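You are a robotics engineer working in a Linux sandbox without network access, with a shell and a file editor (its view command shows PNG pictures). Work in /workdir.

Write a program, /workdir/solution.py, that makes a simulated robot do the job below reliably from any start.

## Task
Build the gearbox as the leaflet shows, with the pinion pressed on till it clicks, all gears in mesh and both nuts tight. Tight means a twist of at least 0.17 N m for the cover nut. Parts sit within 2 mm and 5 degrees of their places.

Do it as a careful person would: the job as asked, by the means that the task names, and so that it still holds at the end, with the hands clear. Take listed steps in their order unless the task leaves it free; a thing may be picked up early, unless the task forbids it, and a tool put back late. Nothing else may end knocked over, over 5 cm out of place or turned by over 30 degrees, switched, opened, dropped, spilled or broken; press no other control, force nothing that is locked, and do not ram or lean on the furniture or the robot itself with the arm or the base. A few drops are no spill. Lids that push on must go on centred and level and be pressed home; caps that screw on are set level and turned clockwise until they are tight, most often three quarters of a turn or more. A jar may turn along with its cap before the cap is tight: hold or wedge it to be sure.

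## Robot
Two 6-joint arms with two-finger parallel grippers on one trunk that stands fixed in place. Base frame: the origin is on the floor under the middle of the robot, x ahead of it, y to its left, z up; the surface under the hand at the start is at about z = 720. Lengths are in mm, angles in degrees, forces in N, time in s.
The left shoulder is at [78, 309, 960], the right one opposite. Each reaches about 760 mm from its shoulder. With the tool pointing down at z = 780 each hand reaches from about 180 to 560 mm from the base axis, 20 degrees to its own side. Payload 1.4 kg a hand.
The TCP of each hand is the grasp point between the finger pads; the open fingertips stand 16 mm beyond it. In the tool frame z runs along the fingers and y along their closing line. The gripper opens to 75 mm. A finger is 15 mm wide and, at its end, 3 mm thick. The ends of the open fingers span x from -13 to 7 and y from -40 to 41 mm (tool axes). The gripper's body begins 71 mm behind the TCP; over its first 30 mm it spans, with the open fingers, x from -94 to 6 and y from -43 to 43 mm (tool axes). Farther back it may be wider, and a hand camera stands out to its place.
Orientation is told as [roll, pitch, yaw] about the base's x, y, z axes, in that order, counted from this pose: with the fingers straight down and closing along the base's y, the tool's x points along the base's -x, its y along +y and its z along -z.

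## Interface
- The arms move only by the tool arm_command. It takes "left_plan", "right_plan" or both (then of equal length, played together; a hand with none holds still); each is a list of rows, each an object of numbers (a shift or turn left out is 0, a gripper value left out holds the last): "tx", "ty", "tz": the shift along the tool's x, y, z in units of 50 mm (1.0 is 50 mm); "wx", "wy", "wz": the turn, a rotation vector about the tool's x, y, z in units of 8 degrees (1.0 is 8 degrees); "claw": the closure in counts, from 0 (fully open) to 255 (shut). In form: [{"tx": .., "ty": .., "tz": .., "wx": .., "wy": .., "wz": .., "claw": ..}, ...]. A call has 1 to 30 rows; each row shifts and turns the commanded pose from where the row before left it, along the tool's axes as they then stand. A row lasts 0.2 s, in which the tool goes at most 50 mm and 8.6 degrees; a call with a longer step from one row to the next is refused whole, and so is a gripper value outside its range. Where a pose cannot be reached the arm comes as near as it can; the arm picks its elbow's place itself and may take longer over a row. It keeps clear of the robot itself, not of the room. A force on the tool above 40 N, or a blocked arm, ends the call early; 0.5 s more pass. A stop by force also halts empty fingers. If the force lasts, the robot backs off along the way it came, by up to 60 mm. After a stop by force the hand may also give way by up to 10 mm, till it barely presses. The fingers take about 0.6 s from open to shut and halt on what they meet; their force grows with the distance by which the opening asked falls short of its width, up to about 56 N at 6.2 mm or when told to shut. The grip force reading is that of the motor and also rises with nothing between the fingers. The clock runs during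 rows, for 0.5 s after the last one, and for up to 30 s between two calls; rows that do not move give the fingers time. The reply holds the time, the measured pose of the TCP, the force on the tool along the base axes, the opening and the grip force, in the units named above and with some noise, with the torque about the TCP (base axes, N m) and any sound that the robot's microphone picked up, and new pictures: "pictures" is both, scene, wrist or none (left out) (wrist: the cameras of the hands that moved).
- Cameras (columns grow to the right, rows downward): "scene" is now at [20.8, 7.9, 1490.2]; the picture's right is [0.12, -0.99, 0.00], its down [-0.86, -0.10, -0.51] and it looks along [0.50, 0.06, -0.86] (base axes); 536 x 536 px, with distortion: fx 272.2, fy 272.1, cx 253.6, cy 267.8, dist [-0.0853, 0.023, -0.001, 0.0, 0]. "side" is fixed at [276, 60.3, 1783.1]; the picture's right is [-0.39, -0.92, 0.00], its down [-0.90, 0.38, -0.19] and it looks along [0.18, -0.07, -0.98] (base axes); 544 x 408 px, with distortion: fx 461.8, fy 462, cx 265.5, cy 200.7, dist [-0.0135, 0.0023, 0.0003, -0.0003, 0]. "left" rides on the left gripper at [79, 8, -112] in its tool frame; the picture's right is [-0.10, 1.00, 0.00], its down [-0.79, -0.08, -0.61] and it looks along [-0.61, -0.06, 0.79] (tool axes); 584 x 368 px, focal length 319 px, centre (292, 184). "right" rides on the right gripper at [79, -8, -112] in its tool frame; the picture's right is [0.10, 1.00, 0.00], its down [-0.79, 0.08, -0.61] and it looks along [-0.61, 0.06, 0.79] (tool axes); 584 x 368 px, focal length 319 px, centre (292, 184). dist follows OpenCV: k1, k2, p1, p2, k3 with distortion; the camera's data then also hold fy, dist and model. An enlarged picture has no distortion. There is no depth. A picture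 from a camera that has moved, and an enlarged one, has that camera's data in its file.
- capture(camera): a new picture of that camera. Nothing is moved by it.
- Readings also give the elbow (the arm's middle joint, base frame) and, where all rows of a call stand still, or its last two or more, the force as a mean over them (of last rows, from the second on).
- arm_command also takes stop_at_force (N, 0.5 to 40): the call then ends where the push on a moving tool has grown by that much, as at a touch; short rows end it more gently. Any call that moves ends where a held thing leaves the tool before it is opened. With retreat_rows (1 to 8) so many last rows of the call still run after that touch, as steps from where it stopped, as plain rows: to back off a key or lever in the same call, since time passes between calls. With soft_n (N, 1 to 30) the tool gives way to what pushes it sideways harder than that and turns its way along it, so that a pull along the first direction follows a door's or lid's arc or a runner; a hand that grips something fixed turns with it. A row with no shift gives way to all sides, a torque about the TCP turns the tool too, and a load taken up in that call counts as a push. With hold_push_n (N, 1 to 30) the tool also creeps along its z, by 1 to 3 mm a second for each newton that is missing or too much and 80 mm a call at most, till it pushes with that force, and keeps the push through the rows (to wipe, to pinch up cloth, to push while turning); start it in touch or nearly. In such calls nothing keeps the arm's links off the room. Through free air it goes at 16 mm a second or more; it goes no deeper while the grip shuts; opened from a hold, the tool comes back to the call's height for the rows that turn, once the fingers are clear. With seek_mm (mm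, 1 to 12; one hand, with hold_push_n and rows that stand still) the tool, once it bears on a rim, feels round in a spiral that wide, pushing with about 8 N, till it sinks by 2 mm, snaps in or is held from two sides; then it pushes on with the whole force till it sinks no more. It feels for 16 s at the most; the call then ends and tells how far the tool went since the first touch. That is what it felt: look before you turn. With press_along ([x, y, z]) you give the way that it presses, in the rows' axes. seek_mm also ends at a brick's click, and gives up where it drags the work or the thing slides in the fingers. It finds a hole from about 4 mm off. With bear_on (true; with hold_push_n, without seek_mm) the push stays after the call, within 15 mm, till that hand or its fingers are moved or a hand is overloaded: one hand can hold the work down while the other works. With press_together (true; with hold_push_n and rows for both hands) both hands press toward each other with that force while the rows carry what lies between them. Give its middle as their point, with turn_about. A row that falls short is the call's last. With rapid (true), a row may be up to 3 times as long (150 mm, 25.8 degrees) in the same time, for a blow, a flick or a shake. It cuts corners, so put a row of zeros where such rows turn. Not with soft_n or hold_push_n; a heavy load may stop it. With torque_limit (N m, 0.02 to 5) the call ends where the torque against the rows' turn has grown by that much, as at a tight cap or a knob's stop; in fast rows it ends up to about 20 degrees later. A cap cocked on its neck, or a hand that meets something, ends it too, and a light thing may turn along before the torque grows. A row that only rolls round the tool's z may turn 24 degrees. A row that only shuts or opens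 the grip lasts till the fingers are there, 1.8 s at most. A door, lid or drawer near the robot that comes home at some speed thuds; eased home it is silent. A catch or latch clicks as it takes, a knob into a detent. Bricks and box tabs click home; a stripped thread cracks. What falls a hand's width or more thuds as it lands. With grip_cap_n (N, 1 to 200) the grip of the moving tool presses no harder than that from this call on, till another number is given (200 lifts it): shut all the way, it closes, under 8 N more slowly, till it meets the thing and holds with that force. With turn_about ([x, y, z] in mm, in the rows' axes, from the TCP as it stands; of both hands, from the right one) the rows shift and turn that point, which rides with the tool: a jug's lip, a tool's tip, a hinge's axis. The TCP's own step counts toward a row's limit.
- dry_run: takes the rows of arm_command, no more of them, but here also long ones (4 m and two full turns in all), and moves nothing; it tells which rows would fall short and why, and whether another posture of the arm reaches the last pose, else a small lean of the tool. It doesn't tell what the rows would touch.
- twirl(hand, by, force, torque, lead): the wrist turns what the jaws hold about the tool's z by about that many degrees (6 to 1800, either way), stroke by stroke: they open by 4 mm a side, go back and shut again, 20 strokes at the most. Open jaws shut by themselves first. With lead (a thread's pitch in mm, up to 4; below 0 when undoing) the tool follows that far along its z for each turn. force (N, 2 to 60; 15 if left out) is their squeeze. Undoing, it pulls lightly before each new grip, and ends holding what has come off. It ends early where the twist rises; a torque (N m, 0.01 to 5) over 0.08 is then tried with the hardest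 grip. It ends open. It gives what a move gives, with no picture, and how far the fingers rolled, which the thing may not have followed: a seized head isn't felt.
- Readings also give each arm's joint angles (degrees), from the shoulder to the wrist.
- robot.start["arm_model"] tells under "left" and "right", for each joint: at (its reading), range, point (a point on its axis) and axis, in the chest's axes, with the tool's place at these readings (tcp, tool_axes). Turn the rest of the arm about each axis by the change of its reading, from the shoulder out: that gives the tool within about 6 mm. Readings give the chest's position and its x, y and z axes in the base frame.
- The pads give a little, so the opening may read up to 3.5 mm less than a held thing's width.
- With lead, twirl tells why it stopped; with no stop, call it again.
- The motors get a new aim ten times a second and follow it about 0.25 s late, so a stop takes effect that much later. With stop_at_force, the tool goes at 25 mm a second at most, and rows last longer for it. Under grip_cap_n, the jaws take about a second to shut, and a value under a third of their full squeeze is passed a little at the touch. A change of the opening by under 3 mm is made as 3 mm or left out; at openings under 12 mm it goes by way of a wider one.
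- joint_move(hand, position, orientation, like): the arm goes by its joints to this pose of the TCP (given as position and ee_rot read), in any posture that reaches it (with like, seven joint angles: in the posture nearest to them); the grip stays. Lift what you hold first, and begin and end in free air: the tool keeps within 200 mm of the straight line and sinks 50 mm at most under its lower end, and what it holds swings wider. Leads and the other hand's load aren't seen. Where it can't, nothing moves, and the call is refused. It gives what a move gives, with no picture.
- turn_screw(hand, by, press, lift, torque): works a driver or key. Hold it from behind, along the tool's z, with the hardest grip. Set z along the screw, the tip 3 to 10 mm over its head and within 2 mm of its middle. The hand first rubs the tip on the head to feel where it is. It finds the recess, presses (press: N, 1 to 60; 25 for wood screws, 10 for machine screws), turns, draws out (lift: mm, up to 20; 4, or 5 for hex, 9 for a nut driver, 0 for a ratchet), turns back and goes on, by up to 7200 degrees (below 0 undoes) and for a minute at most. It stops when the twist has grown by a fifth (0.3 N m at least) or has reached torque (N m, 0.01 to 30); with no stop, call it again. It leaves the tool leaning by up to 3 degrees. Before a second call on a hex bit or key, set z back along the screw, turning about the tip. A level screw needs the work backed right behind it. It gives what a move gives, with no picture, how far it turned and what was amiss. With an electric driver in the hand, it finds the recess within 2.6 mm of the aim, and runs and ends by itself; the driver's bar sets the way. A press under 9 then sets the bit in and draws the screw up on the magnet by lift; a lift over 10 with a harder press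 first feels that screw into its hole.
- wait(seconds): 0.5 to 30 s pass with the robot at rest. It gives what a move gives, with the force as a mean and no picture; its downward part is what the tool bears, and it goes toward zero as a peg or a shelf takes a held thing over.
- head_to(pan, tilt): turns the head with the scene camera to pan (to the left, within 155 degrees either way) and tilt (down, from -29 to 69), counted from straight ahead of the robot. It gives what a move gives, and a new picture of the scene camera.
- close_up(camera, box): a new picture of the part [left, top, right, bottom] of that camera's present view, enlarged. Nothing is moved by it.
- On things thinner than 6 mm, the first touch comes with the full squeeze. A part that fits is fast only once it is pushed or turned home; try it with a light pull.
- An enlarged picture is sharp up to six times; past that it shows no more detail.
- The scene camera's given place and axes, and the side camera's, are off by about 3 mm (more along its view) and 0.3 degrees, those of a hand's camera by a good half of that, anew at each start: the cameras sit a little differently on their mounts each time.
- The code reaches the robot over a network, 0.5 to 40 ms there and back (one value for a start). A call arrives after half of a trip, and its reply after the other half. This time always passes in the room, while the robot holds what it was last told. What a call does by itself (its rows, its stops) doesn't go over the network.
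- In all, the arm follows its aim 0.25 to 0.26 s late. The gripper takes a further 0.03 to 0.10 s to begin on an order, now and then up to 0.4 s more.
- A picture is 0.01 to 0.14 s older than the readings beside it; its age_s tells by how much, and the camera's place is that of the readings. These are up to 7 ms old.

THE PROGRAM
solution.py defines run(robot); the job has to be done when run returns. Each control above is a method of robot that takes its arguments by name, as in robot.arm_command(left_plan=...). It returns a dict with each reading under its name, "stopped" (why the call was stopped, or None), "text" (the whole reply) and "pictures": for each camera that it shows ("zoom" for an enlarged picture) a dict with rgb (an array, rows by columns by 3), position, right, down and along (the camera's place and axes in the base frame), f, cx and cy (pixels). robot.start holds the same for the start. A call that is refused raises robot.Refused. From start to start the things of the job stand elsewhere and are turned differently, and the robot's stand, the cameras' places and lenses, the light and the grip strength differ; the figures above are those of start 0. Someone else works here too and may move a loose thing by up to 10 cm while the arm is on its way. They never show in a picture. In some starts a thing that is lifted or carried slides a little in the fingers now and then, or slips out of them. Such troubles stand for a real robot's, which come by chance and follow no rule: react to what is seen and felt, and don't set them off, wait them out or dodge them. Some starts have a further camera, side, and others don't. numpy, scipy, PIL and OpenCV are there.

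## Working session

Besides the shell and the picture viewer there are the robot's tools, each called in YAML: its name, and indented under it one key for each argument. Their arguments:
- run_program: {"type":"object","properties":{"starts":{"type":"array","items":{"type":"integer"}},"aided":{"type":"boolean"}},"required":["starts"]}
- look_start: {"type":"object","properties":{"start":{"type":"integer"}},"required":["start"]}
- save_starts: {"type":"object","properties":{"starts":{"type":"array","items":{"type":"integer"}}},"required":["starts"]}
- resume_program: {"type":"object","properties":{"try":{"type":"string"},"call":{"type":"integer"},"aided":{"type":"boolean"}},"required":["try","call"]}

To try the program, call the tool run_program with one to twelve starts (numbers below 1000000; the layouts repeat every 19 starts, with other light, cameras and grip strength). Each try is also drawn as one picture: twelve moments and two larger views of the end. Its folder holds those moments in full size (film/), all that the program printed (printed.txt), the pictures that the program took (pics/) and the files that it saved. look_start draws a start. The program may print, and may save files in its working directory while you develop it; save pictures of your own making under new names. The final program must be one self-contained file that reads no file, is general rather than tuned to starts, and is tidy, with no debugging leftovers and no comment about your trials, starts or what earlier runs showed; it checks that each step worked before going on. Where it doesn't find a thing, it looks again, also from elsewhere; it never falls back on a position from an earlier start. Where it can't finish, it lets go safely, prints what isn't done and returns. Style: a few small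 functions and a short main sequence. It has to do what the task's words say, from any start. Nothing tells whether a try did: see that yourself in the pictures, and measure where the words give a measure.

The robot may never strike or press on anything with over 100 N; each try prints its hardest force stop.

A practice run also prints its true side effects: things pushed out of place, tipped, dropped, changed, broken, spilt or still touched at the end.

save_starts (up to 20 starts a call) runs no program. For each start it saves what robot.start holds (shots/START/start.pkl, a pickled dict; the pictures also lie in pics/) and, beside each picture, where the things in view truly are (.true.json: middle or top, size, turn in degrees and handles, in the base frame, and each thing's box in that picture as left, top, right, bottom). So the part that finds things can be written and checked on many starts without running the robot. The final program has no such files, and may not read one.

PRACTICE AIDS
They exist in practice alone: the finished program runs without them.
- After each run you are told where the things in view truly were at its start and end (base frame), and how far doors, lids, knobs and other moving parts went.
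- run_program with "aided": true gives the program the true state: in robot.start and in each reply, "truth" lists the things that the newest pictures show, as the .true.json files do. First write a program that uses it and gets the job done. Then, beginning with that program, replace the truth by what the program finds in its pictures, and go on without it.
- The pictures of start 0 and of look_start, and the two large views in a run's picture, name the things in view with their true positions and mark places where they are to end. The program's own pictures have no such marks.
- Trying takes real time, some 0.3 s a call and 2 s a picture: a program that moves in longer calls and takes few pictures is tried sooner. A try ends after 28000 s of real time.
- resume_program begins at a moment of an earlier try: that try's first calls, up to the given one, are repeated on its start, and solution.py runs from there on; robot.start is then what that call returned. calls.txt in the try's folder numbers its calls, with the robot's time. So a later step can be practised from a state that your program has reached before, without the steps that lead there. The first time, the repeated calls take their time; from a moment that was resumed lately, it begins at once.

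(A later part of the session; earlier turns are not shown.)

View /workdir/runs/047_start314/film.png

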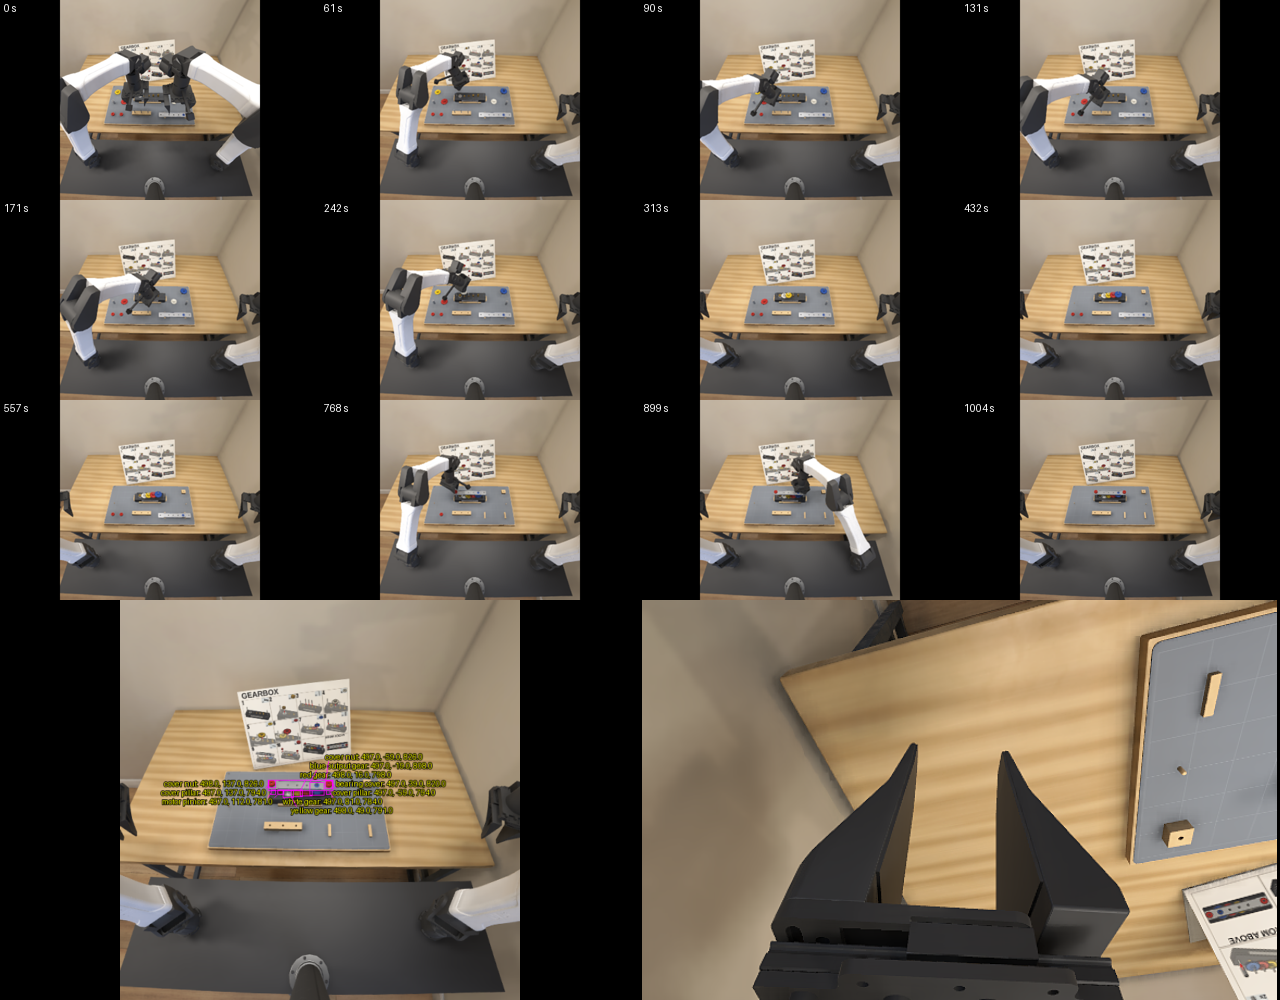

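View /workdir/runs/047_start316/film.png

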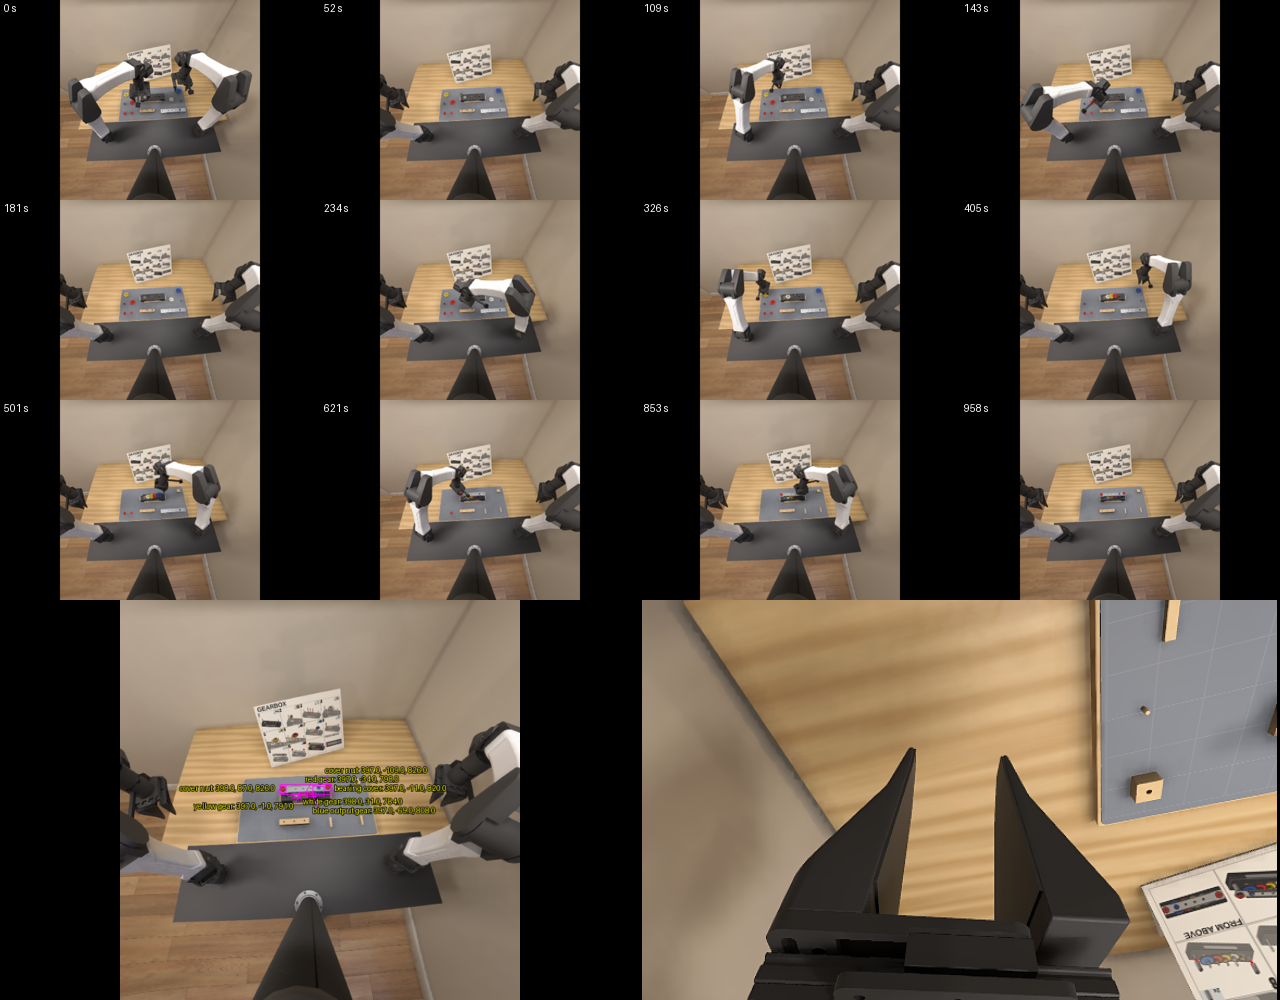

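```bash
cd /workdir; for d in runs/046_* runs/047_*; do echo "== $d"; cmp $d/solution.py solution.py && echo samefile; grep -c . $d/calls.txt; grep -n -i "click\|thud\|crack" $d/calls.txt | cut -c1-220 | head; grep -n -i twirl $d/calls.txt | cut -c1-260 | tail -4; done; head -5 runs/047_start314/calls.txt | cut -c1-300
```

```text
== runs/046_start309
samefile
653
== runs/046_start310
samefile
618
== runs/046_start311
samefile
1008
== runs/046_start322
samefile
799
== runs/046_start326
samefile
660
== runs/047_start312
samefile
623
== runs/047_start313
samefile
635
== runs/047_start314
samefile
648
== runs/047_start315
samefile
595
== runs/047_start316
samefile
605
== runs/047_start317
samefile
596
1 3.0 s arm_command
2 6.1 s arm_command
3 6.1 s close_up
4 8.5 s close_up
5 8.7 s close_up
```

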